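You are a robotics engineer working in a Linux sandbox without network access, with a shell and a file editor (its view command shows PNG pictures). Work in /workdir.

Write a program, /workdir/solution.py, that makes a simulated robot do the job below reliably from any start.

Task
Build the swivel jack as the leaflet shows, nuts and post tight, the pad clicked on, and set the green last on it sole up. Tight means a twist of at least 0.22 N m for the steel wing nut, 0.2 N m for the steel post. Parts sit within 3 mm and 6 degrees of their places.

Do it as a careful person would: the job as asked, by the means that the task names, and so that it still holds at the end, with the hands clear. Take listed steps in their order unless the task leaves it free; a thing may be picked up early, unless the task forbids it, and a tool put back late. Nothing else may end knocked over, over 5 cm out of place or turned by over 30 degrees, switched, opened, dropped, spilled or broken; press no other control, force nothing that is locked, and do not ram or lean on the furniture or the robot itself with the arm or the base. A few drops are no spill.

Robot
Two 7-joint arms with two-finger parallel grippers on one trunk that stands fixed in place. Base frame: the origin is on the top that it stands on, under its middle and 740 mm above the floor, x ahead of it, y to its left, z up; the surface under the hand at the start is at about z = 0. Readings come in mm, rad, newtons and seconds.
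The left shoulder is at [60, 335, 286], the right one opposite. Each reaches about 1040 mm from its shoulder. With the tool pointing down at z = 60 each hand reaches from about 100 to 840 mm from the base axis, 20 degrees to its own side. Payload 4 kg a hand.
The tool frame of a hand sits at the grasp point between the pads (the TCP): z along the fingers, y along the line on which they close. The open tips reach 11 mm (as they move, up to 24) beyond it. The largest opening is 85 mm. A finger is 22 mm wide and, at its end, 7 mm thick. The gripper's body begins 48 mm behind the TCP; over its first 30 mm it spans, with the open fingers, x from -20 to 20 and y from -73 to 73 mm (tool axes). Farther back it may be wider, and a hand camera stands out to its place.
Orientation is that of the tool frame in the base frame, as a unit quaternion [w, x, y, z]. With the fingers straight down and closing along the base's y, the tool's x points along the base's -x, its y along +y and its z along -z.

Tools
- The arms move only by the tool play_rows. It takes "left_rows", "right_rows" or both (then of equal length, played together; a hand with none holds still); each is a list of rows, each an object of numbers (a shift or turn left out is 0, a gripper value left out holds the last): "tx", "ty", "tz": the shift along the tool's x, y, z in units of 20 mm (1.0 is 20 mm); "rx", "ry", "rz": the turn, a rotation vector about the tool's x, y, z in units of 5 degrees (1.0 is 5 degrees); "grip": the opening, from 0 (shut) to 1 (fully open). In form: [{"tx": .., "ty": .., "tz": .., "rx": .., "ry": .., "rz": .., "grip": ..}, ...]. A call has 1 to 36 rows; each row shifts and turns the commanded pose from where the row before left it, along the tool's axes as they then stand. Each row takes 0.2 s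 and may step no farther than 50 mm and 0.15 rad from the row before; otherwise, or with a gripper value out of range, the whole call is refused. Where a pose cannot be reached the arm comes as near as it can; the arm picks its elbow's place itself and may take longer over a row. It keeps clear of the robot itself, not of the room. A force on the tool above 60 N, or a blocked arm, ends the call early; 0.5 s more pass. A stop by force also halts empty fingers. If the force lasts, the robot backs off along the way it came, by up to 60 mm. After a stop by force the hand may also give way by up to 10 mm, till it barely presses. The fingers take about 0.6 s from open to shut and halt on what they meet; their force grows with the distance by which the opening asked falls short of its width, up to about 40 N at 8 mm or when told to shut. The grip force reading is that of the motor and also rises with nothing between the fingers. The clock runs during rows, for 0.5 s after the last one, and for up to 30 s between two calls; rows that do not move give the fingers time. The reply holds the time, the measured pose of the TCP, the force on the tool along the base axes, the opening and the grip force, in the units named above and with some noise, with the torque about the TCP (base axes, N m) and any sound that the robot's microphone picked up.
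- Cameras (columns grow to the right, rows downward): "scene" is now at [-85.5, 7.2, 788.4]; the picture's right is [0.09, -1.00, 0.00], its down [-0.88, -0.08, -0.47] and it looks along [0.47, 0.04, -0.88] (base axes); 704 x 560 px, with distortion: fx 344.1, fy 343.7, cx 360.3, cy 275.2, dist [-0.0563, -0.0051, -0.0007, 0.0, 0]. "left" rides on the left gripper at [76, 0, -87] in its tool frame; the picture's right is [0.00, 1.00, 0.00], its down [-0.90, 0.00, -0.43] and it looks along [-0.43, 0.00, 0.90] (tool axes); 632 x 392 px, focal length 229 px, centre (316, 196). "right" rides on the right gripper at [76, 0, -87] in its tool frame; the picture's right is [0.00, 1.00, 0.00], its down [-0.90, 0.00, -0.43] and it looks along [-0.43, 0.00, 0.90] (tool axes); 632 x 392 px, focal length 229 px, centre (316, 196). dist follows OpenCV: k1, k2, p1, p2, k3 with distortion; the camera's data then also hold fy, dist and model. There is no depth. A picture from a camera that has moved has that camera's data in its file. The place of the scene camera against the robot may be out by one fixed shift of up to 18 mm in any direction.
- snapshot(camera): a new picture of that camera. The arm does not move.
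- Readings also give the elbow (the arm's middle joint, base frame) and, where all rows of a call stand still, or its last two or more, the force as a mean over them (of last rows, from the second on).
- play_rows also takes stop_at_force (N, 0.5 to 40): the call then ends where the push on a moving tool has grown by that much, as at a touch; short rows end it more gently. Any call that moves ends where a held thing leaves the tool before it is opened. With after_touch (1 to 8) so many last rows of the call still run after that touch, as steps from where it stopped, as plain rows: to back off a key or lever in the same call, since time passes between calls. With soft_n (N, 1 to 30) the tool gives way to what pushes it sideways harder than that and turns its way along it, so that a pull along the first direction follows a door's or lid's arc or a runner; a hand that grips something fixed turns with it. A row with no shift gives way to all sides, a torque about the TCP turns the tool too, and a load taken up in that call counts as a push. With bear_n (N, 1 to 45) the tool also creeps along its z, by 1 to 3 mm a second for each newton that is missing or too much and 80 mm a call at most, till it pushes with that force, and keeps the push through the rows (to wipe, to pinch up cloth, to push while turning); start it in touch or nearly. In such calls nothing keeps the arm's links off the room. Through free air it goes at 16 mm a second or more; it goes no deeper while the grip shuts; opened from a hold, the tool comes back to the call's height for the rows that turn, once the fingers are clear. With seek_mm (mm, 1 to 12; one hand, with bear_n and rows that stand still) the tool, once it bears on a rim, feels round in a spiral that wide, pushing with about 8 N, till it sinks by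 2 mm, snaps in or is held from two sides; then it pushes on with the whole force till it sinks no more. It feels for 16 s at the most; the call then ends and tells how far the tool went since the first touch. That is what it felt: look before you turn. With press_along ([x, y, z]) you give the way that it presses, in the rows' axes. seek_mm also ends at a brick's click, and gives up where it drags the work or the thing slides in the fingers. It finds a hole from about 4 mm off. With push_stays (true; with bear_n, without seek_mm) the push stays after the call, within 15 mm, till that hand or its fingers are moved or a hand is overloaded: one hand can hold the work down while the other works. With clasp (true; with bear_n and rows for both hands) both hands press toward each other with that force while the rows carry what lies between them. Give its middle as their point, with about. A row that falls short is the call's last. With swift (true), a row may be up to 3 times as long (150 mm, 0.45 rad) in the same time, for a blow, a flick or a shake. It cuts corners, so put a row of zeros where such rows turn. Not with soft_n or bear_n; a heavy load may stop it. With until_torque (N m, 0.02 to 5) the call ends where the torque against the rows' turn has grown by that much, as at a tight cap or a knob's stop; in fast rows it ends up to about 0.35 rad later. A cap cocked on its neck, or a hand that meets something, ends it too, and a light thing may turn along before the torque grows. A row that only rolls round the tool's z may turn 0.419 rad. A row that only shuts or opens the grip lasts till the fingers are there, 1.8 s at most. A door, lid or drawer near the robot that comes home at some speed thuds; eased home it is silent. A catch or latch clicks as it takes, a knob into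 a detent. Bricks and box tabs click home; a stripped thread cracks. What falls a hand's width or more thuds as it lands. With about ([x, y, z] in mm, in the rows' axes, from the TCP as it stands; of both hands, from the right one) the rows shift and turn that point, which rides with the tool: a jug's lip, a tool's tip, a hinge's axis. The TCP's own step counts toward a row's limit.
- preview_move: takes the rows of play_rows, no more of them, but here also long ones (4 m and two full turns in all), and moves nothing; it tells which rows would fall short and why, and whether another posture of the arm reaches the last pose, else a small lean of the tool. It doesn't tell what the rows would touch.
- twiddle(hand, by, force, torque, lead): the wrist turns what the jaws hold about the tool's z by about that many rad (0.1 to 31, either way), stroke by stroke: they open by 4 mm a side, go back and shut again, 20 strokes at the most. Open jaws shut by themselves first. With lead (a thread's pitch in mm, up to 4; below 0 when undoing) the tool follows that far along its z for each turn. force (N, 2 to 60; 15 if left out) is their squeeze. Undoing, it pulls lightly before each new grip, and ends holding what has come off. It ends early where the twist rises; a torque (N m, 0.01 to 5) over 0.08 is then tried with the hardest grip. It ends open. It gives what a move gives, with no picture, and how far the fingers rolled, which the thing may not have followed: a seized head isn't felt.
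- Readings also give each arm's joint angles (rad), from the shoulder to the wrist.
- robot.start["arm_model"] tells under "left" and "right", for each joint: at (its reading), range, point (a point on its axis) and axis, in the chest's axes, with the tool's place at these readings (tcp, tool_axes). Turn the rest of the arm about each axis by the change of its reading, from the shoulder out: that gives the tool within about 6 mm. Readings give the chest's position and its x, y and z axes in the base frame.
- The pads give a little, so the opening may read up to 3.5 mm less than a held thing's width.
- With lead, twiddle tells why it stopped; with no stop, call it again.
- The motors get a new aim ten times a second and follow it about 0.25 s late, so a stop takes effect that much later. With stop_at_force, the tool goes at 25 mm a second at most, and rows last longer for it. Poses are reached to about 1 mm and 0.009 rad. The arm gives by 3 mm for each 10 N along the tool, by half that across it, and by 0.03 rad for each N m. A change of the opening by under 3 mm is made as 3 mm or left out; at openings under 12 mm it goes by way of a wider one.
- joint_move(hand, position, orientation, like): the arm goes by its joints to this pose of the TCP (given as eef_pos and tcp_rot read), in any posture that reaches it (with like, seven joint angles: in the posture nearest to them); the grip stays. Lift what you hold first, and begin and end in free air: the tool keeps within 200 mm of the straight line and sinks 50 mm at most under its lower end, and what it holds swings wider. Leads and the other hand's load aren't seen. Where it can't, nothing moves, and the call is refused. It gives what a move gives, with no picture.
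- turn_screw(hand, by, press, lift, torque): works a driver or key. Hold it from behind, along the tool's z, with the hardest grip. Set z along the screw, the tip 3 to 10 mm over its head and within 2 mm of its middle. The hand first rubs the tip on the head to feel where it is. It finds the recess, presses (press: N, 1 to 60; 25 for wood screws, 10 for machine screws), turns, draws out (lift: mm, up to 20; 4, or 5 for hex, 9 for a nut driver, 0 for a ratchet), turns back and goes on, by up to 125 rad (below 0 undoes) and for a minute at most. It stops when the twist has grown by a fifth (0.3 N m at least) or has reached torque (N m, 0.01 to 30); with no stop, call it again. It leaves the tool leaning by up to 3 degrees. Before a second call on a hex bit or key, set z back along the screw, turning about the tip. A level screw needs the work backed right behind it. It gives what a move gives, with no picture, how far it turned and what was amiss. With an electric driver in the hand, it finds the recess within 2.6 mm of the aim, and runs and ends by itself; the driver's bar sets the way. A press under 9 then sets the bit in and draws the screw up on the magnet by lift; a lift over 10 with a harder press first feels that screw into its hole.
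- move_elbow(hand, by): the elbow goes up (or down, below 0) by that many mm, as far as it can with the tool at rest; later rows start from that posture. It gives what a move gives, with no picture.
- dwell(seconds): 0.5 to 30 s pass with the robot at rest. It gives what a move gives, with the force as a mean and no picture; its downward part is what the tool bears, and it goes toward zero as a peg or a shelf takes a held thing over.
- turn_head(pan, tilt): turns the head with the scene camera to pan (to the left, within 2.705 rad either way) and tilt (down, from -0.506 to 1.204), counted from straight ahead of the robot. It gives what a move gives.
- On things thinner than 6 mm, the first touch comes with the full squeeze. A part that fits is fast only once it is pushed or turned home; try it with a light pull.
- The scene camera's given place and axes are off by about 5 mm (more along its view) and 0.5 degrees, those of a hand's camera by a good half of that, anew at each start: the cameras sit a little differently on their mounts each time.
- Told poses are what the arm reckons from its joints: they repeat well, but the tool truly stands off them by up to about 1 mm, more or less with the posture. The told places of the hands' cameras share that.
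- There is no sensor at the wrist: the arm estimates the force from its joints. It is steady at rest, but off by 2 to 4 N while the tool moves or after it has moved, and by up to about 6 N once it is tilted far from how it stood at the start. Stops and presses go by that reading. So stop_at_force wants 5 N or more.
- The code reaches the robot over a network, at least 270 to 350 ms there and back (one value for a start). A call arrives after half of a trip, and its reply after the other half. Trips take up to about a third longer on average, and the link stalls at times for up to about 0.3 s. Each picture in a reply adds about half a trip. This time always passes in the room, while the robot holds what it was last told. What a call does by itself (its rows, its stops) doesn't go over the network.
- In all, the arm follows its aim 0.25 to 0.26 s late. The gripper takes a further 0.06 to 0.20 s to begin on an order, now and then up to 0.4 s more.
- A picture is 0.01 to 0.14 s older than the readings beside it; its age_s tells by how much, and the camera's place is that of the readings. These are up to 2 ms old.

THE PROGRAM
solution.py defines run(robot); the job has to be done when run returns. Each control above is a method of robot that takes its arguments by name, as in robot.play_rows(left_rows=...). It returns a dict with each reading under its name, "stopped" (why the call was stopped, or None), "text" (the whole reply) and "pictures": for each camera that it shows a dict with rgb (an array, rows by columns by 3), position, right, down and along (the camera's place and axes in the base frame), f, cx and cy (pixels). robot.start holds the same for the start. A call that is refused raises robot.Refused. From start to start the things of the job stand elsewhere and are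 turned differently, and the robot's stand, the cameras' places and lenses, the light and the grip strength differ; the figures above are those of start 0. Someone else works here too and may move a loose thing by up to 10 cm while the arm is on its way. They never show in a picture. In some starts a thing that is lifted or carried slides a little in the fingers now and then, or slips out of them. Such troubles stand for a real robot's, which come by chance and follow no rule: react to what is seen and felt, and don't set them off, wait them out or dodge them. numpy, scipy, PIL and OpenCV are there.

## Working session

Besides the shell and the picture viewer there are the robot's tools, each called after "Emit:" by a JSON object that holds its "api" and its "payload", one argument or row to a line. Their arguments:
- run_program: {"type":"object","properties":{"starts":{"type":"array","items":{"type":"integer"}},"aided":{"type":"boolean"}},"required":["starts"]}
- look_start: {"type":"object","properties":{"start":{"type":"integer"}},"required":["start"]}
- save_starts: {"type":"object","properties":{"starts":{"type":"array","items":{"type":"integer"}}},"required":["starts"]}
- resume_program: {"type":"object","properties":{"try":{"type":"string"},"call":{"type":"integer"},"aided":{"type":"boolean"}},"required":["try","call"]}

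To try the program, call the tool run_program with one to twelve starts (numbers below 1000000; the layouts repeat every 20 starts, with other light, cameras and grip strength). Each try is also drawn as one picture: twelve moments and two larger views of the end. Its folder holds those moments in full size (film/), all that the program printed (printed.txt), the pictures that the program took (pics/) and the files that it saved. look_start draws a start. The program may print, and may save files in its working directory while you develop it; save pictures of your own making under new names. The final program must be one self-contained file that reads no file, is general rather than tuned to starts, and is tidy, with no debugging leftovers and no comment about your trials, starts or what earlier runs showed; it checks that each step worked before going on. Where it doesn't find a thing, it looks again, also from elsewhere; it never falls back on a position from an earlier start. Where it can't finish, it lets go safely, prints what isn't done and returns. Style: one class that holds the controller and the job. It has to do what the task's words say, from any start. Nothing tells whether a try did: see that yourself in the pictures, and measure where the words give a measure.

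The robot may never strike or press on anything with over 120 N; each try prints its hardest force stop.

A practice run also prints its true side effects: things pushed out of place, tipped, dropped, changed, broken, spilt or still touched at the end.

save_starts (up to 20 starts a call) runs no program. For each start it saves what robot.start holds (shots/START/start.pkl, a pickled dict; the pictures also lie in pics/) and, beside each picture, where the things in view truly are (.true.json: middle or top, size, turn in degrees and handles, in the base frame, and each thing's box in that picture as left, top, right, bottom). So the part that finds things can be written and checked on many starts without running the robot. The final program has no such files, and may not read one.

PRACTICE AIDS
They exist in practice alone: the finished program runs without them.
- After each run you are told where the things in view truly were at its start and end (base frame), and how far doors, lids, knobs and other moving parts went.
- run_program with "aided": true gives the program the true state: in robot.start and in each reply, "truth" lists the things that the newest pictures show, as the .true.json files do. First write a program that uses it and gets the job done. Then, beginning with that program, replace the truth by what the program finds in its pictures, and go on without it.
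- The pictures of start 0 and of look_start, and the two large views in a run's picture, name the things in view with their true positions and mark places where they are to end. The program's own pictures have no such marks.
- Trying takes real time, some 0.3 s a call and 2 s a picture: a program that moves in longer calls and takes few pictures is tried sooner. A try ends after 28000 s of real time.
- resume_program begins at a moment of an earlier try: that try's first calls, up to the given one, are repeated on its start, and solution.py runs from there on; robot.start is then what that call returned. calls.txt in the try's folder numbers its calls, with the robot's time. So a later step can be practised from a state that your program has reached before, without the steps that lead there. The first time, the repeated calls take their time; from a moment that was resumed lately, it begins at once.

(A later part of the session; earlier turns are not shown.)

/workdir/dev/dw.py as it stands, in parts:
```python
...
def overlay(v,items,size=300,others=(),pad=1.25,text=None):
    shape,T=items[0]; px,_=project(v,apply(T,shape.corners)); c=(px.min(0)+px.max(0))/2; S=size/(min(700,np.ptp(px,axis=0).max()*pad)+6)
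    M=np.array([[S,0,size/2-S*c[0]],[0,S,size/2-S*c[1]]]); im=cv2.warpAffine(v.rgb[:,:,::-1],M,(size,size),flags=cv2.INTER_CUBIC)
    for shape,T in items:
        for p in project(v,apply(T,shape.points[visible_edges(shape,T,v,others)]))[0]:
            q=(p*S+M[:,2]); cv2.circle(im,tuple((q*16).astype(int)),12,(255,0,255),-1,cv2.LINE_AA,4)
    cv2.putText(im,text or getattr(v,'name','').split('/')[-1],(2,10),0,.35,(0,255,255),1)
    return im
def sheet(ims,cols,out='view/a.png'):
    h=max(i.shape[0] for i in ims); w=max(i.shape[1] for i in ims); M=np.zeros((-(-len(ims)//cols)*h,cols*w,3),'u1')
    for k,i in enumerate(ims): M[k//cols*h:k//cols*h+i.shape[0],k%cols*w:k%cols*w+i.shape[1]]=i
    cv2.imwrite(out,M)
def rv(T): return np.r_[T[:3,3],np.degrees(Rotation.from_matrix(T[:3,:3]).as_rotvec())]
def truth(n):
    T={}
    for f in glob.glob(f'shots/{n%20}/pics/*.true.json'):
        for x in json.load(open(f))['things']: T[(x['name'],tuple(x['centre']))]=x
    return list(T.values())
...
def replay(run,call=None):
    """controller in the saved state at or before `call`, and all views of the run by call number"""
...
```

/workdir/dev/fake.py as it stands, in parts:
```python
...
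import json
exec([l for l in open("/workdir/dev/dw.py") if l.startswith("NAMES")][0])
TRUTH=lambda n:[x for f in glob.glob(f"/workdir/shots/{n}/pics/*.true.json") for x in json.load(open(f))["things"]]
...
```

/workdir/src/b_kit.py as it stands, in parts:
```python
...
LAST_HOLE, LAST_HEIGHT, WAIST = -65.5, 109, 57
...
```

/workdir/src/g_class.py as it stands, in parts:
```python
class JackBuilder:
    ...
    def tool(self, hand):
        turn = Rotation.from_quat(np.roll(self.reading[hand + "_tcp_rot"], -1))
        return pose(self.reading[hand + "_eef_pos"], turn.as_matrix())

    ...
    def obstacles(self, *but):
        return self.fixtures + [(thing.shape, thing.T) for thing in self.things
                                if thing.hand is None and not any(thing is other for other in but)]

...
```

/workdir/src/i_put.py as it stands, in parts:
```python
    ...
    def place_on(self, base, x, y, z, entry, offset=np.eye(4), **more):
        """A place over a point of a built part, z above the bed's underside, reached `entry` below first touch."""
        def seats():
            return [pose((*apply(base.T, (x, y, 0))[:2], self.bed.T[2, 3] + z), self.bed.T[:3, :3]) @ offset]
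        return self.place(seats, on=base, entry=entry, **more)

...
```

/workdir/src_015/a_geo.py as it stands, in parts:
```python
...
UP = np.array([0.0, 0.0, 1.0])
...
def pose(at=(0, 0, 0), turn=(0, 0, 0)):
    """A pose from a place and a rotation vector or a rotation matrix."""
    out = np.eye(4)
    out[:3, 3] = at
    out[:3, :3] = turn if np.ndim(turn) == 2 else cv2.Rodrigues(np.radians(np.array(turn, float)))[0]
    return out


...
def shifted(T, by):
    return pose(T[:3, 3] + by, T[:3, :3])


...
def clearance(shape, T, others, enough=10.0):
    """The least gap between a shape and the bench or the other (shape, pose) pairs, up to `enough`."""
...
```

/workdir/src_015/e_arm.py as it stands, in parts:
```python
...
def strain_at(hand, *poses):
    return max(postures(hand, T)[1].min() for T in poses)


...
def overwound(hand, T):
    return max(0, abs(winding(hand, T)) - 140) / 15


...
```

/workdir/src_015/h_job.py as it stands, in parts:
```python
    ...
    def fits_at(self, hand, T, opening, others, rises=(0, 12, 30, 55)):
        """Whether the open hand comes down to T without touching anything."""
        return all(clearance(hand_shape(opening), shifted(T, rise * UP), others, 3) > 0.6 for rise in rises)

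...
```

```bash
cd /workdir && cat dev/harness.py dev/dw.py dev/lq.sh dev/mk.py dev/s_full.py; wc -l runs/016_start2/log.txt; tail -60 runs/016_start2/log.txt | cut -c1-220
```

```text
# ---- dev harness
import pickle, time, traceback, sys
np.set_printoptions(suppress=True, precision=1, linewidth=220)
def rv(T): return np.r_[T[:3,3],np.degrees(Rotation.from_matrix(T[:3,:3]).as_rotvec())]
class Proxy:
    def __init__(s, robot, base=0):
        s.r=robot; s.pics=0; s.h='left'; s.start=robot.start; s.Refused=robot.Refused; s.n=base; s.rec=[s.strip(robot.start)]; s.f=open('log.txt','w'); s.t=robot.start.get('time_s',0); s.cpu=time.process_time()
    def strip(s,o): return {k:({c:{a:b for a,b in p.items() if a!='rgb'} for c,p in v.items()} if k=='pictures' else v) for k,v in o.items()}
    def log(s,*a): print(*a,file=s.f,flush=True)
    def __getattr__(s,name):
        def f(**kw):
            cpu=time.process_time()-s.cpu
            try: o=getattr(s.r,name)(**kw)
            except s.Refused as e: s.n+=1; s.log('REFUSED',name,e); s.rec.append(str(e)); raise
            s.rec.append(s.strip(o)); s.cpu=time.process_time()
            s.n+=1; s.rec[-1]['kw']=kw; s.rec[-1]['name']=name
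            h=s.h=kw.get('hand') or ('left' if 'left_rows' in kw else 'right' if 'right_rows' in kw else s.h); opt={k:(len(v) if k.endswith('rows') else v) for k,v in kw.items() if k not in('position','orientation','like','press_along')}
            if h+'_eef_pos' in o:
                s.t=o['time_s']; extra=[l for l in o['text'].split('\n') if not l.startswith(('left_','right_','left joints','right joints','time_s','chest','head','truth'))]
                s.log(f"#{s.n} t{s.t:.0f} c{cpu:.0f} {name if name!='play_rows' else ''} {' '.join(f'{k}={v}' for k,v in opt.items())} p{o[h+'_eef_pos']} F{o[h+'_wrist_force']} M{o[h+'_moment']} w{o[h+'_gripper_width']} g{o[h+'_grasp_force']} q{np.round(o[h+'_joint angles'],1).tolist()}",' '.join(extra).replace("the force on the tool changed by as much as was asked; the commanded pose now lies on the row's line, as far along as the tool got","FORCE")[:330])
            elif name=='snapshot': s.pics+=1; s.log(f'#{s.n} c{cpu:.0f} pic{s.pics}')
            elif 'every row is in' not in o['text']: s.log(f"#{s.n} c{cpu:.1f} {name} {opt}", o['text'][:200].replace('\n',' ') if name!='snapshot' and 'every row is in' not in o['text'] else '')
            return o
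        return f
def state_of(J):
    def th(t): return {k:v for k,v in vars(t).items() if k not in('shape','views')}
    return dict(mount=J.mount,wood=J.wood,home=J.fixtures[-1][1],things=[th(t) for t in J.things])
def restore(J,st):
    J.mount,J.wood=st['mount'],st['wood']; J.set_out(shifted(st['home'],2*UP)); J.things=[Record(**t,shape=KINDS.get(t['name'],BED),views=[]) for t in st['things']]; J.bed=J.things[0]
    if J.bed.T[2,3]<13:
        J.move_bed(shifted(J.bed.T,2*UP)); J.mount={k:m@pose((0,0,-2*(k in HANDS))) for k,m in J.mount.items()}
    for t in J.things:
        t.score=getattr(t,'score',1.0)
        if t.hand: J.held[t.hand]=t
def brief(x):
    if isinstance(x,np.ndarray) and x.shape==(4,4): return str(rv(x))
    if isinstance(x,Record):
        if hasattr(x,'name') and hasattr(x,'T'): return f"<{x.name} {rv(x.T)} s{getattr(x,'score',0):.2f}>"
        if hasattr(x,'grip'): return f"<plan {x.hand} c{x.cost:.1f} at{rv(x.at)[:3]} lean{tilt_of(x.grip@pose(turn=(0,180,0))):.0f} slant{tilt_of(x.at@pose(turn=(0,180,0))):.0f} open{x.opening}>"
        return '.'
    if isinstance(x,(float,np.floating)): return f'{x:.2f}'
    if isinstance(x,(list,tuple)): return '['+' '.join(map(brief,x[:4]))+']'
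    return str(x)[:40]
def instrument(J,P):
    def wrap(name):
        g=getattr(J,name)
        def f(*a,**k):
            before={id(t):(t.T,getattr(t,'in_hand',None)) for t in J.things}; bed=J.bed.T if J.bed else None
            ob=getattr(a[1],'on_bed',None) if name=='refit' else None
            if name=='regard': t=J.held[a[0]]; o,os_=t.in_hand,t.seems
            washeld=name=='put_down' and J.held[a[0]]
            r=g(*a,**k); extra=''
            if name=='regard':
                sup,S=J.seeming(a[0],t.seems,a[1],(3,2,2)); mid=t.shape.middle
                P.log(f"    regard {t.name} {'SLID' if t.in_hand is not o else 'still'} {apply(S,mid)-apply(os_,mid)} turn {(os_[:3,:3]@turn_between(os_,S))[1]:.1f} sup {sup:.2f}"); return r
            if name=='note_held':
                t=a[1]; P.log(f"    held {t.name} w{t.width} in_hand {apply(t.in_hand,t.shape.middle)} seems {apply(t.seems,t.shape.middle)-apply(t.in_hand,t.shape.middle)} turn {(t.in_hand[:3,:3]@turn_between(t.in_hand,t.seems))[1]:.1f}"); return r
            if name=='untwist' and not r: return r
            if name=='put_down' and not washeld: return r
            if name=='refit_bed': P.log(f"    refit_bed {(J.bed.T-bed)[:3,3]} yaw{yaw_between(bed,J.bed.T):.2f} sup{edge_support(BED,J.bed.T,[a[0]],J.obstacles(J.bed)+J.carried()):.2f} {r}"); return r
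            if name=='pinpoint': P.log(f"    pinpoint moved {(r[0]-a[2])[:3,3]} share(tool) {J.tool(a[0])[:3,:3].T@r[1]} sup{edge_support(a[1],r[0],[a[3]],a[4]()):.2f}"); return r
            if name=='lower': P.log(f"    lower h={J.height_over(a[0],a[1]):.1f} of {a[2]} off(tool) {(J.tool(a[0])[:3,:3].T@(J.tool(a[0])-a[1])[:3,3])[:2]}"); return r
            if name=='refit':
                if a[1] is not J.bed: P.log(f"    refit {a[1].name} {(a[1].T-J.bed.T@ob)[:3,3]} sup{edge_support(a[1].shape,a[1].T,[a[0]],J.in_front_of(a[1])):.2f}")
                return r
            if name=='confirm': extra=f"by {a[0].T[:3,3]-before[id(a[0])][0][:3,3]}"
            if name=='spot': extra=' '.join(brief(t) for t in J.things if id(t) not in before)
            if name!='spot' or extra: P.log('   ',name,' '.join(map(brief,a)) if name not in('refit','spot') else '','->',brief(r),extra)
            if name in STEPS: pickle.dump(state_of(J),open(f'state_{P.n}.pkl','wb')); P.log('=====',name,brief(a[0]) if a else '',f'done at call {P.n} t {P.t}')
            return r
        setattr(J,name,f)
    for name in TRACED+STEPS:
        if hasattr(J,name): wrap(name)
LAYOUTS={0: [444, 119, 295], 1: [482, 251, 311], 2: [369, 75, 325], 3: [442, 125, 253], 4: [433, 156, 294], 5: [407, 214, 299], 6: [364, 96, 340], 7: [438, 142, 349], 8: [413, 201, 346], 9: [458, -46, 360], 10: [470, 274, 328], 11: [468, 276, 257], 12: [411, 207, 313], 13: [422, 182, 284], 14: [404, 221, 332], 15: [449, 98, 317], 16: [460, -15, 361], 17: [456, 296, 343], 18: [443, 123, 280], 19: [435, 150, 355]}
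def layout(P): return min(LAYOUTS,key=lambda n:np.abs(np.array(LAYOUTS[n])-P.start['left_eef_pos']).sum())
STEPS=['survey','fit_part','set_last']
TRACED=['spot','confirm','approach','take','regard','refit','lower','slide_in','seated','untwist','hand_over','screw_on','click_on','start_in','lock_arm','nudge','note_held','put_down','set_down','holds_fast','tighten','shun','refit_bed','pinpoint','twist','find_bed_again','perch','rescue']
def run(robot):
    P=Proxy(robot,RESUME[0] if RESUME else 0); J=JackBuilder(P); instrument(J,P)
    try:
        if RESUME: restore(J,pickle.loads(RESUME[1]))
        script(J,P)
    except Exception:
        P.log(traceback.format_exc()); print(traceback.format_exc()[-300:])
    finally:
        pickle.dump(state_of(J),open(f'state_{P.n}.pkl','wb')); pickle.dump(P.rec,open('replies.pkl','wb')); P.log('end',P.n,'cpu',time.process_time())
import sys,glob,json,pickle,time;sys.path.append('/workdir/dev')
import os; os.chdir('/workdir')
_s=''.join(open(_f).read() for _f in sorted(glob.glob('/workdir/src/[a-k]_*.py'))); open('/tmp/all.py','w').write(_s); exec(compile(_s,'/tmp/all.py','exec'))
import cam
np.set_printoptions(suppress=True,precision=2,linewidth=200)
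def mkview(p):
    c=cam.load(p); R=np.column_stack([c['right'],c['down'],c['along']]); R=Rotation.from_matrix(R).as_matrix()
    v=Record(name=p,rgb=c['rgb'],T=pose(c['position'],R),f=c['f'],centre=np.array([c['cx']-.5,c['cy']-.5])); v.told=v.T.copy()
    v.tones=cv2.GaussianBlur(np.sqrt(c['rgb'].astype('f4')/255),(0,0),.6)
    free=np.ones(c['rgb'].shape[:2],np.uint8)
    cv2.fillPoly(free,[np.array([[0,392],[0,380],[85,302],[150,285],[212,225],[250,225],[250,270],[228,310],[228,345],[405,345],[405,310],[385,270],[385,225],[430,225],[490,285],[550,300],[632,370],[632,392]])],0)
    v.free=free>0
    return v
def views(run,cam_): return [mkview(f[:-4]) for f in sorted(glob.glob(f'runs/{run}/pics/*_{cam_}.png'))]
def asc(v): return dict(position=v.T[:3,3],right=v.T[:3,0],down=v.T[:3,1],along=v.T[:3,2],f=v.f,cx=v.centre[0]+.5,cy=v.centre[1]+.5,rgb=v.rgb)
def overlay(v,items,size=300,others=(),pad=1.25,text=None):
    shape,T=items[0]; px,_=project(v,apply(T,shape.corners)); c=(px.min(0)+px.max(0))/2; S=size/(min(700,np.ptp(px,axis=0).max()*pad)+6)
    M=np.array([[S,0,size/2-S*c[0]],[0,S,size/2-S*c[1]]]); im=cv2.warpAffine(v.rgb[:,:,::-1],M,(size,size),flags=cv2.INTER_CUBIC)
    for shape,T in items:
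        for p in project(v,apply(T,shape.points[visible_edges(shape,T,v,others)]))[0]:
            q=(p*S+M[:,2]); cv2.circle(im,tuple((q*16).astype(int)),12,(255,0,255),-1,cv2.LINE_AA,4)
    cv2.putText(im,text or getattr(v,'name','').split('/')[-1],(2,10),0,.35,(0,255,255),1)
    return im
def sheet(ims,cols,out='view/a.png'):
    h=max(i.shape[0] for i in ims); w=max(i.shape[1] for i in ims); M=np.zeros((-(-len(ims)//cols)*h,cols*w,3),'u1')
    for k,i in enumerate(ims): M[k//cols*h:k//cols*h+i.shape[0],k%cols*w:k%cols*w+i.shape[1]]=i
    cv2.imwrite(out,M)
def rv(T): return np.r_[T[:3,3],np.degrees(Rotation.from_matrix(T[:3,:3]).as_rotvec())]
def truth(n):
    T={}
    for f in glob.glob(f'shots/{n%20}/pics/*.true.json'):
        for x in json.load(open(f))['things']: T[(x['name'],tuple(x['centre']))]=x
    return list(T.values())
def truebed(n):
    p=[t for t in truth(n) if t['name']=='brass last pin'][0]['centre']; return pose((p[0]-186.9,p[1]+189.9,14),(0,0,-90))
def near(V,P,n,dmax=300):
    out=[(np.linalg.norm(v.T[:3,3]-P),i) for i,v in enumerate(V) if unhidden(v,P+box((-12,12),(-12,12),(0,)),()).all()]
    return [V[i] for d,i in sorted(out)[:n] if d<dmax]
exec(open('/workdir/dev/harness.py').read())
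NAMES={'spindle foot':'spindle foot','steel washer':'washer','index block':'index block','brass bearing ring':'bearing ring','swivel arm':'swivel arm','black collar':'collar','brass last pin':'brass pin','red index pin':'index pin','long toe sleeve':'sleeve','yellow spacer':'spacer','toe saddle':'saddle','green last':'last','steel wing nut':'wing nut','steel post':'post','rubber toe pad':'pad'}
def rdir(run): return glob.glob(f'/workdir/runs/{run}*')[0] if '_start' not in run else '/workdir/runs/'+run
def replay(run,call=None):
    """controller in the saved state at or before `call`, and all views of the run by call number"""
    d=rdir(run); R=pickle.load(open(d+'/replies.pkl','rb')); J=JackBuilder(Record(start=R[0]))
    ns=sorted(int(f.split('_')[-1][:-4]) for f in glob.glob(d+'/state_*.pkl')); base=ns[-1]-len(R)+1
    n=ns[0] if call is None else max([k for k in ns if k<=call] or ns[:1]); restore(J,pickle.load(open(f'{d}/state_{n}.pkl','rb')))
    snaps=[i for i,r in enumerate(R) if isinstance(r,dict) and i and r.get('name','snapshot' if r.get('pictures') else '')=='snapshot']
    files=sorted(glob.glob(d+'/pics/*.png'))[-len(snaps):] if snaps else []; V={}
    for i,r in enumerate(R):
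        if isinstance(r,dict) and 'left_eef_pos' in r: J.reading=r
        if i in snaps:
            f=files[snaps.index(i)]; h=f.split('_')[-1][:-4]; c=dict(r['pictures'][h]); c['rgb']=cam.load(f[:-4])['rgb']; v=J.view_of(h,c); v.rgb=c['rgb']; v.name=f'#{i+base} {h}'; v.hand=h; v.tool=J.tool(h) if h in HANDS else None; v.reading=J.reading; V[i+base]=v
    return J,V
def compare(J,n):
    out=[]
    for t in truth(n):
        if t['name'] not in NAMES: continue
        c=[(np.linalg.norm(apply(x.T,x.shape.middle)-t['centre']),x) for x in J.things if x.name==NAMES[t['name']]]
        if not c: out.append(f"{t['name']} MISSING {t['centre']}"); continue
        d,x=min(c,key=lambda a:a[0]); tl=tilt_of(x.T)
        if d>2.5 or abs(tl-t['tilt'])>5 or x.score<.25: out.append(f"{x.name} d{d:.1f} tilt {tl:.0f}/{t['tilt']} s{x.score:.2f}")
    return out
#!/bin/bash
# lq.sh run from to [width] : compact log
awk -v a=$2 -v b=$3 '/^#[0-9]+ /{n=substr($1,2)+0} n>=a && n<=b' /workdir/runs/$1/log.txt | grep -vE "^    confirm.*True|pic[0-9]+$|approach.*None|^    fit_part" | sed -E 's/ (l|r)(eft|ight)_rows=/ \1/; s/ q\[[^]]*\]//; s/, /,/g; s/  +/ /g; s/ g[0-9.]+//; s/ c0//; s/ M\[[^,]*,[^,]*,([^]]*)\]/ Mz\1/; s/stopped in row ([0-9]+) \([a-z]* hand\):/r\1/; s/; the commanded pose.*//; s/stop_at_force/sf/; s/until_torque/ut/; s/the torque grew by the amount asked/TORQUE/; s/\[ /[/g; s/take <.*> ->/take ->/; s/ -?0\. -?0\. / /g' | cut -c1-${4:-170}
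"""mk.py [script.py [run call]] : builds solution.py; 'final' builds it without the harness"""
import sys,glob
src=''.join(open(f).read() for f in sorted(glob.glob('/workdir/src/[a-k]_*.py')))
if sys.argv[1:]==['final']: out=src+open('/workdir/src/z_run.py').read()
else:
    out=src+open('/workdir/dev/harness.py').read()
    out+=open(sys.argv[1]).read() if len(sys.argv)>1 else 'def script(J,P): J.build()\n'
    out+='RESUME=%r\n'%(None if len(sys.argv)<3 else (int(sys.argv[3]),open(f'/workdir/runs/{sys.argv[2]}/state_{sys.argv[3]}.pkl','rb').read()),)
open('/workdir/solution.py','w').write(out); compile(out,'s','exec')
def script(J,P): P.log("layout",layout(P)); J.work()
97 runs/016_start2/log.txt
#46 c0 pic13
    held last w45.6 in_hand [-46.9   0.4  49.6] seems [-0.3 -0.4  1.7] turn 0.6
#47 t93 c0  left_rows=3 p[460.4, 425.0, 156.0] F[-0.5, 1.8, -4.2] M[-0.27, -0.04, -0.09] w45.6 g43.8 q[0.1, 0.4, 0.5, 1.9, -0.3, 0.9, -1.1] 
    take <last [459.9 376.5  12.1  -0.   -0.  -89. ] s0.23> <plan left c9.9 at[459.  424.5 116.4] lean0 slant0 open63.5> -> True 
#49 t102 c0  left_rows=36 p[452.7, 139.6, 298.2] F[1.5, 2.3, -5.4] M[-0.09, -0.07, 0.03] w45.6 g44.3 q[-0.3, 0.6, -0.0, 2.0, -1.2, 1.6, 1.1] 
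#50 t103 c0  left_rows=2 p[453.2, 139.1, 298.1] F[1.1, 2.4, -5.5] M[0.02, -0.2, 0.01] w45.6 g43.6 q[-0.4, 0.8, -0.1, 2.0, -1.3, 1.6, 1.2] 
#51 c0 pic14
    hand_over <plan left c9.9 at[459.  424.5 116.4] lean0 slant0 open63.5> . -> None 
#53 t112 c0  left_rows=35 p[507.0, 377.2, 161.9] F[-2.0, 0.6, -2.3] M[-0.15, -0.07, 0.18] w45.6 g43.0 q[0.0, 0.5, 0.2, 1.7, -0.1, 0.9, 0.2] 
#54 t115 c0  left_rows=15 stop_at_force=7 p[506.7, 377.3, 121.9] F[-0.4, 1.2, -1.5] M[-0.23, 0.0, 0.07] w45.6 g42.9 q[0.0, 0.5, 0.2, 1.8, -0.1, 0.8, 0.2] stopped in row 13 (left hand): FORCE
#55 t117 c0  left_rows=1 p[507.3, 377.3, 122.1] F[0.1, 1.2, 0.0] M[-0.26, 0.03, 0.05] w54.8 g0.0 q[0.0, 0.6, 0.2, 1.8, -0.1, 0.8, 0.2] 
#56 t118 c0  left_rows=3 p[507.2, 377.0, 182.3] F[-1.3, 1.5, -0.4] M[-0.32, -0.25, -0.16] w54.8 g0.0 q[0.0, 0.5, 0.2, 1.7, -0.1, 1.0, 0.2] 
    put_down left -> None 
#58 t120 c0  left_rows=1 p[507.2, 376.9, 181.6] F[-1.7, 1.6, -0.2] M[-0.33, -0.28, -0.16] w84.8 g0.1 q[0.0, 0.5, 0.2, 1.7, -0.1, 1.0, 0.2] 
#59 c0 pic15
    confirm <spindle foot [303.4 307.5  12.1  -0.   -0.   89.5] s0.36> . -> True by [0.3 0.1 0. ]
    confirm <last [464.1 378.   12.1  -0.   -0.  179.4] s0.13> . -> True by [4.7 0.8 0. ]
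    approach <last [464.1 378.   12.1  -0.   -0.  179.4] s0.13> . -> <plan left c9.4 at[512.1 377.5 116.4] lean0 slant0 open63.5> 
#61 t125 c0  left_rows=14 stop_at_force=9 p[512.1, 377.5, 116.1] F[-2.0, 2.6, 0.4] M[-0.54, -0.28, 0.14] w64.0 g0.0 q[0.0, 0.6, 0.2, 1.8, -0.1, 0.8, 0.2] 
#62 t127 c0  left_rows=1 p[512.3, 377.3, 116.4] F[-2.0, 2.4, 0.4] M[-0.53, -0.28, 0.11] w45.6 g43.9 q[0.0, 0.6, 0.2, 1.8, -0.1, 0.8, 0.2] 
#63 c0 pic16
    held last w45.6 in_hand [-46.8  -0.7  49.4] seems [ 0.4  0.1 -2.1] turn -0.4
#64 t129 c0  left_rows=3 p[512.1, 376.8, 155.8] F[-1.5, 0.9, -3.8] M[-0.27, -0.32, -0.2] w45.6 g43.7 q[0.0, 0.5, 0.2, 1.7, -0.1, 0.9, 0.2] 
    take <last [464.1 378.   12.1  -0.   -0.  179.4] s0.13> <plan left c9.4 at[512.1 377.5 116.4] lean0 slant0 open63.5> -> True 
#66 t137 c0  left_rows=34 p[452.8, 139.2, 300.2] F[2.3, 2.7, -4.9] M[-0.05, -0.21, -0.01] w45.6 g43.1 q[-0.4, 0.8, -0.1, 2.0, -1.3, 1.6, 1.2] 
#67 c0 pic17
    hand_over <plan left c9.4 at[512.1 377.5 116.4] lean0 slant0 open63.5> . -> None 
#69 t146 c0  left_rows=34 p[511.4, 376.9, 159.5] F[-1.4, 0.8, -4.9] M[-0.24, -0.29, 0.22] w45.6 g43.8 q[0.0, 0.5, 0.2, 1.7, -0.1, 0.9, 0.2] 
#70 t149 c0  left_rows=14 stop_at_force=7 p[511.7, 377.9, 116.4] F[-1.6, 1.0, -1.6] M[-0.14, -0.19, 0.16] w45.6 g43.9 q[0.0, 0.6, 0.2, 1.8, -0.1, 0.8, 0.2] stopped in row 13 (left hand): FORCE
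#71 t150 c0  left_rows=1 p[510.8, 377.7, 116.7] F[-1.1, 1.7, 0.0] M[-0.31, -0.11, 0.13] w55.1 g0.1 q[0.0, 0.6, 0.2, 1.8, -0.1, 0.8, 0.2] 
#72 t152 c0  left_rows=3 p[510.8, 377.7, 176.7] F[-1.7, 1.2, 0.0] M[-0.27, -0.2, -0.12] w55.1 g0.0 q[0.0, 0.5, 0.2, 1.7, -0.1, 1.0, 0.2] 
    put_down left -> None 
#74 t154 c0  left_rows=1 p[512.1, 378.7, 181.1] F[-1.0, 0.9, -0.4] M[-0.34, -0.07, -0.1] w85.3 g0.0 q[0.0, 0.5, 0.2, 1.7, -0.1, 1.0, 0.2] 
#75 c0 pic18
    confirm <spindle foot [303.2 307.6  12.1  -0.   -0.   89.6] s0.35> . -> True by [-0.2  0.1  0. ]
    confirm <last [ 463.4  377.9   12.1   -0.     0.  -179.7] s0.12> . -> True by [-0.6 -0.8  0. ]
    approach <last [ 463.4  377.9   12.1   -0.     0.  -179.7] s0.12> . -> <plan left c9.4 at[511.4 378.2 116.4] lean0 slant0 open63.5> 
#77 t158 c0  left_rows=14 stop_at_force=9 p[511.1, 378.3, 116.0] F[-0.7, 1.9, 0.7] M[-0.33, -0.05, 0.12] w63.2 g0.0 q[0.0, 0.6, 0.2, 1.8, -0.1, 0.8, 0.2] 
#78 t160 c0  left_rows=1 p[511.2, 378.3, 116.5] F[-0.5, 1.8, 0.9] M[-0.33, -0.02, 0.11] w45.9 g43.6 q[0.0, 0.6, 0.2, 1.8, -0.1, 0.8, 0.2] 
#79 c0 pic19
    held last w45.9 in_hand [-46.5  -0.7  49.4] seems [ 0.   0.  -1.3] turn -0.5
#80 t162 c0  left_rows=3 p[511.1, 378.3, 156.0] F[-0.8, 1.8, -4.7] M[-0.47, -0.17, -0.14] w45.9 g43.9 q[0.0, 0.5, 0.2, 1.7, -0.1, 0.9, 0.2] 
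    take <last [ 463.4  377.9   12.1   -0.     0.  -179.7] s0.12> <plan left c9.4 at[511.4 378.2 116.4] lean0 slant0 open63.5> -> True 
#82 t171 c0  left_rows=34 p[452.9, 138.6, 300.4] F[1.6, 4.0, -5.0] M[0.04, -0.25, 0.09] w45.6 g43.9 q[-0.4, 0.8, -0.1, 2.0, -1.3, 1.6, 1.2] 
#83 c0 pic20
    hand_over <plan left c9.4 at[511.4 378.2 116.4] lean0 slant0 open63.5> . -> None 
Traceback (most recent call last):
  File "solution.py", line 2007, in run
    script(J,P)
    ~~~~~~^^^^^
  File "solution.py", line 2024, in script
    J.set_last(place)
    ~~~~~~~~~~^^^^^^^
  File "solution.py", line 1977, in f
    r=g(*a,**k); extra=''
  File "solution.py", line 1888, in set_last
    raise RuntimeError("the last could not be set on the jack")
RuntimeError: the last could not be set on the jack

end 83 cpu 17.267215739
```

```bash
cd /workdir && cat > /tmp/t1.py <<'E'
exec(open('/workdir/dev/dw.py').read())
for run in ('016_start2','016_start9'):
    J,V=replay(run,1000)
    pin=[t for t in J.things if t.name=='brass pin'][0]
    last=[t for t in J.things if t.name=='last'][0]
    place=J.place_on(pin,0,0,16,24,pose((-LAST_HOLE,0,LAST_HEIGHT),(180,0,0)),keyed=360)
    seat=place.seats()[0]; print(run,rv(seat),rv(pin.T))
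    for yaw in (0,180):
        grip=pose((-40,0,14),(0,0,yaw)); T=seat@grip
        print(yaw,strain_at('right',T),overwound('right',T),J.fits_at('right',T,WAIST+7,J.obstacles(last)),clearance(last.shape,shifted(seat,26*UP),J.obstacles(last),3))
E
python3 /tmp/t1.py; dev/lq.sh 016_start0 30 100 190; dev/lq.sh 016_start9 30 60 170
```

```text
016_start2 [ 487.9 -143.9  139.1  127.1 -127.4   -0. ] [488.  -78.4  12.1   0.    0.   -2.4]
0 0.0 0.0 True -4.597380993283212
180 0.0 0.0 True -4.597380993283212
016_start9 [ 437.6 -193.   138.9  127.2 -127.4   -0. ] [ 437.7 -127.5   12.     0.     0.     0.3]
0 0.0 0.0 True -1.6468348423756964
180 0.0 0.0 True -1.6468348423756964
#31 t58 l14 p[270.8,63.1,185.7] F[0.0,0.6,1.1] Mz0.14 w85.2 
#34 t62 l11 p[244.9,-5.0,155.5] F[0.2,1.4,-0.4] Mz0.12 w85.2 
 spot -> None <last [436.7 419.1 12.1 119.5] s0.09> <swivel arm [415.9 104.1 12.1 105.3] s0.49> <spindle foot [253.5 257.9 12.1 89.8] s0.45> <saddle [447.8 -75. 12.2 -1.4] s0.39> <pad [419. 
 survey -> None 
===== survey done at call 35 t 61.9
#37 t78 r10 p[428.4,-744.8,329.0] F[-1.5,-0.9,0.8] Mz0.1 w85.2 
#38 t84 joint_move hand=right p[428.3,-743.8,329.9] F[-1.8,1.3,2.5] Mz-0.04 w85.2 
 untwist right 2.30 -> True 
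#40 t91 r21 p[421.9,-107.6,143.9] F[0.0,0.5,0.5] Mz-0.06 w85.2 
#43 t96 r13 p[335.5,-638.2,290.3] F[-1.8,-1.2,0.7] Mz0.02 w85.2 
#45 t100 l10 p[460.7,376.4,182.3] F[0.4,1.1,-0.6] Mz0.12 w85.2 
 approach <last [441.4 410.3 12.1 121.2] s0.23> . -> <plan left c10.0 at[466.3 369.3 116.4] lean0 slant0 open63.5> 
#48 t106 l16 sf=9 p[466.9,369.5,116.9] F[0.1,0.9,-0.7] Mz0.17 w63.2 
#49 t108 l1 p[466.6,369.2,116.8] F[-0.2,0.9,0.7] Mz0.19 w45.2 
 held last w45.2 in_hand [47.9 0.2 50.3] seems [1.8 -0.3 -2.3] turn 1.7
#51 t110 l3 p[466.5,369.3,156.7] F[1.1,1.3,-3.5] Mz0.07 w45.2 
 take -> True 
#53 t119 l36 p[447.4,140.8,370.8] F[0.3,0.9,-5.7] Mz0.08 w45.2 
#54 t124 l20 p[446.4,139.3,300.0] F[-4.1,2.6,-7.4] Mz0.73 w45.2 
#57 t133 r30 p[456.5,-31.4,303.4] F[-1.8,-0.3,2.2] Mz-0.23 w85.2 
#59 t137 r16 sf=10 p[452.4,49.3,301.1] F[-0.8,-0.7,2.0] Mz-0.19 w85.2 
#60 t139 r1 p[452.5,48.9,300.5] F[-0.5,-0.5,1.9] Mz-0.15 w64.4 
 held last w64.4 in_hand [40. 0.4 39.5] seems [-0.7 -0.5 -2.5] turn -0.8
#62 t141 l1 p[446.4,139.3,300.5] F[-3.1,3.7,-3.3] Mz0.88 w84.8 
#63 t143 l4 p[446.6,209.3,299.7] F[-2.2,4.6,-3.5] Mz0.65 w84.8 
 held last w64.4 in_hand [38.7 -0.1 36.2] seems [-1.9 -0.1 -0. ] turn -0.8
#67 t150 l26 p[334.6,640.4,288.4] F[-0.6,1.4,-0.1] Mz-0.06 w84.8 
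 hand_over <plan left c10.0 at[466.3 369.3 116.4] lean0 slant0 open63.5> . -> [438.1 -193.3 139.1 -127.2 127.3 0.1] 
#68 t153 move_elbow hand=right by=106.0060845829141 p[452.4,48.9,300.2] F[-1.8,-0.5,2.9] Mz-0.25 w64.4 
#70 t162 r36 p[438.1,-153.7,178.2] F[-0.8,0.5,1.4] Mz0.06 w64.4 
 regard last still [0.1 -0.3 0. ] turn -0.1 sup 0.47
#72 t164 r3 p[437.9,-153.0,147.6] F[-2.0,-1.5,3.1] Mz0.1 w64.4 
#73 t168 r11 sf=9 p[437.8,-152.6,124.7] F[-1.0,0.1,0.5] Mz0.05 w64.4 r11 FORCE
 lower h=4.3 of 24 off(tool) [-1.1 0.3]
 slide_in right . [438.1 -153.7 120.4 126.8 -127.3 0.9] -> True 
#77 t175 l22 p[383.5,20.3,203.4] F[-0.6,0.5,-0.9] Mz0.26 w84.8 
in hand [39.8 -0.3 -18.3 -0.2 -0.7 -0.1] goal [438.1 -153.7 120.4 126.8 -127.3 0.9]
Traceback (most recent call last):
 File "solution.py",line 2007,in run
 script(J,P)
 ~~~~~~^^^^^
 File "solution.py",line 2024,in script
 J.set_last(place)
 ~~~~~~~~~~^^^^^^^
 File "solution.py",line 1977,in f
 r=g(*a,**k); extra=''
 File "solution.py",line 1885,in set_last
 if seat is not None and self.deliver(partner(plan.hand),seat,place):
 ~~~~~~~~~~~~^^^^^^^^^^^^^^^^^^^^^^^^^^^^^^^^^
 File "solution.py",line 1630,in deliver
 if self.complete(hand,place,goal):
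 ~~~~~~~~~~~~~^^^^^^^^^^^^^^^^^^^
 File "solution.py",line 1614,in complete
 if not place.fix(hand,place,goal):
 ~~~~~~~~~^^^^^^^^^^^^^^^^^^^
 File "solution.py",line 2022,in fix
 P.log('in hand',rv(J.held[hand].in_hand),'goal',rv(goal)); raise RuntimeError('test over')
 ^^^^^^^^^^^^^^^^^^^^^^^^^^^^^^^
RuntimeError: test over

end 78 cpu 16.25630165
#31 t57 l14 p[269.9,64.0,185.0] F[-0.9,-1.6,1.2] Mz-0.23 w85.2 
#34 t61 l11 p[245.0,-4.5,155.0] F[0.1,-0.8,-0.5] Mz-0.31 w85.2 
 spot -> None <last [455.7 440. 12. 134.6] s0.23> <swivel arm [415. 216.7 11.9 -0. -0.1 -98.3] s0.54> <spindle foot [253. 258.2 12. 90. ] s0.44> <saddle [443.2 -312.7 12.
 survey -> None 
===== survey done at call 35 t 61.2
#37 t79 l15 p[335.2,639.5,290.1] F[0.1,-1.0,-0.8] Mz-0.18 w85.2 
#39 t82 l10 p[428.6,744.3,328.8] F[-2.3,0.0,2.0] Mz-0.31 w85.2 
#40 t89 joint_move hand=left p[428.5,743.6,329.8] F[-2.2,0.1,2.6] Mz-0.17 w85.2 
 untwist left 1.80 -> True 
#42 t92 l10 p[333.2,639.5,290.3] F[0.9,-0.1,0.5] Mz-0.12 w85.2 
#44 t96 r11 p[369.7,-195.2,152.9] F[0.4,0.1,-0.3] Mz-0.12 w85.2 
 spot -> None <brass pin [437.1 -128.3 12. 0.5] s0.35> <post [254.1 -345.3 12. -2.1] s0.49>
#47 t99 r3 p[390.2,-87.9,122.5] F[-0.3,-0.6,-2.4] Mz0.08 w85.2 
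#50 t104 r13 p[335.0,-638.8,289.1] F[-0.6,0.2,-0.4] Mz0.09 w85.2 
#52 t108 l12 p[487.4,405.7,181.4] F[-1.1,0.3,0.5] Mz0.0 w85.2 
 approach <last [455.9 440. 11.9 134.8] s0.24> . -> <plan left c9.6 at[489.8 406. 116.2] lean0 slant0 open63.5> 
#55 t113 l15 sf=9 p[488.2,405.9,116.1] F[1.1,-2.2,1.4] Mz-0.12 w63.2 
#56 t115 l1 p[488.9,405.8,116.7] F[1.8,0.3,0.3] Mz-0.09 w45.6 
 held last w45.6 in_hand [-47.4 0.1 49.7] seems [-0.1 0. 0.1] turn 0.0
#58 t117 l3 p[488.7,405.6,156.6] F[0.0,-0.2,-5.6] Mz-0.47 w45.6 
 take -> True 
#60 t125 l36 p[451.4,139.3,300.0] F[-1.9,-0.6,-1.0] Mz0.25 w45.6 
```

```bash
cd /workdir && dev/lq.sh 016_start17 44 100 190 | head -40; cat > /tmp/t1.py <<'E'
exec(open('/workdir/dev/dw.py').read())
for n in range(0,20,3): print([ (t['size'],t['centre']) for t in truth(n) if t['name']=='green last'][:1])
ims=[]
for run in ('016_start0','016_start17'):
    J,V=replay(run,1000)
    last=[t for t in J.things if t.name=='last'][0]
    ks=sorted(V)[-7:]; print(ks,[V[k].hand for k in ks])
    for k in ks:
        v=V[k]
        if v.hand=='scene': continue
        r=v.reading; J.reading=r; T=J.tool('right')@last.in_hand
        ims.append(overlay(v,[(last.shape,T)],size=330,pad=1.0))
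sheet(ims,6)
E
python3 /tmp/t1.py
```

```text
#45 t99 l11 p[520.8,531.1,179.5] F[0.3,-0.4,0.8] Mz-0.01 w85.1 
 approach <last [552. 496.7 9.7 -3.7 7.6 -45.8] s0.20> . -> <plan left c10.2 at[533.8 532. 117.4] lean0 slant8 open63.5> 
#48 t105 l15 sf=9 p[533.5,531.1,116.1] F[-0.5,0.6,1.2] Mz0.11 w63.3 
#49 t107 l1 p[533.8,531.1,116.6] F[0.3,1.1,1.1] Mz0.12 w45.2 
 held last w45.2 in_hand [-46.6 -0.2 48.5] seems [0.2 0.1 -1.5] turn -0.4
#51 t109 l3 p[533.6,531.1,156.2] F[-0.7,0.8,-5.0] Mz-0.1 w45.2 
 take -> True 
#53 t118 l36 p[451.2,137.5,300.6] F[-0.6,2.2,-5.6] Mz-0.1 w45.2 
#54 t122 l18 p[452.0,138.4,300.3] F[-0.8,0.9,-8.2] Mz0.17 w45.2 
#57 t131 r30 p[446.5,-30.4,299.8] F[3.6,-1.1,-1.5] Mz0.57 w85.1 
#59 t136 r16 sf=10 p[446.7,46.5,302.0] F[2.2,-1.6,-3.3] Mz0.34 w85.1 
#60 t138 r1 p[446.6,46.2,302.1] F[1.6,-2.6,-3.6] Mz0.29 w64.4 
 held last w64.4 in_hand [-41. 1.5 42.1] seems [1.8 -1. -0.2] turn 2.5
#62 t140 l1 p[451.2,138.4,300.2] F[-1.4,1.6,-4.7] Mz0.18 w84.7 
#63 t142 l4 p[450.6,208.2,300.8] F[-0.8,-0.3,-5.1] Mz0.1 w84.7 
 held last w64.4 in_hand [-39.9 0.9 39.7] seems [0.2 -0.1 -1.8] turn 0.0
#67 t149 l26 p[334.6,639.8,289.2] F[0.4,0.6,0.6] Mz0.02 w84.7 
 hand_over <plan left c10.2 at[533.8 532. 117.4] lean0 slant8 open63.5> . -> [487.8 -92.9 139. 127.2 -127.3 -0. ] 
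#68 t152 move_elbow hand=right by=91.05117346513373 p[446.0,46.5,302.1] F[2.7,-1.0,-1.7] Mz0.46 w64.4 
#70 t161 r36 p[482.9,-40.9,196.1] F[0.0,-1.5,-1.0] Mz-0.1 w64.4 
#71 t163 r2 p[487.9,-52.2,183.4] F[-1.3,-0.2,0.0] Mz-0.08 w64.4 
 regard last SLID [1.6 -0.2 3. ] turn 2.7 sup 0.30
#73 t165 r3 p[487.5,-52.3,152.2] F[0.4,0.3,0.0] Mz0.0 w64.4 
#74 t168 r12 sf=9 p[488.1,-51.3,126.4] F[-1.3,0.0,2.7] Mz0.05 w64.4 
 lower h=1.8 of 24 off(tool) [0.6 0. ]
 slide_in right . [488. -52. 124.6 126.9 126.2 -3.9] -> True 
#78 t178 l32 p[433.1,121.8,200.3] F[-1.7,1.7,-2.1] Mz0.04 w84.7 
in hand [-41.4 -0.2 -12.6 3.9 1.6 179.7] goal [488. -52. 124.6 126.9 126.2 -3.9]
Traceback (most recent call last):
 File "solution.py",line 2007,in run
 script(J,P)
 ~~~~~~^^^^^
 File "solution.py",line 2024,in script
 J.set_last(place)
 ~~~~~~~~~~^^^^^^^
 File "solution.py",line 1977,in f
 r=g(*a,**k); extra=''
 File "solution.py",line 1885,in set_last
 if seat is not None and self.deliver(partner(plan.hand),seat,place):
 ~~~~~~~~~~~~^^^^^^^^^^^^^^^^^^^^^^^^^^^^^^^^^
[([224.0, 80.0, 109.0], [441.0, 410.0, 66.0])]
[([224.0, 80.0, 109.0], [502.0, 475.0, 66.0])]
[([224.0, 80.0, 109.0], [518.0, 468.0, 66.0])]
[([224.0, 80.0, 109.0], [456.0, 440.0, 66.0])]
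[([224.0, 80.0, 109.0], [459.0, 377.0, 66.0])]
[([224.0, 80.0, 109.0], [460.0, 497.0, 66.0])]
[([224.0, 80.0, 109.0], [459.0, 377.0, 66.0])]
[61, 64, 65, 71, 74, 75, 78] ['right', 'left', 'right', 'right', 'right', 'scene', 'left']
[61, 64, 65, 72, 75, 76, 79] ['right', 'left', 'right', 'right', 'right', 'scene', 'left']
```

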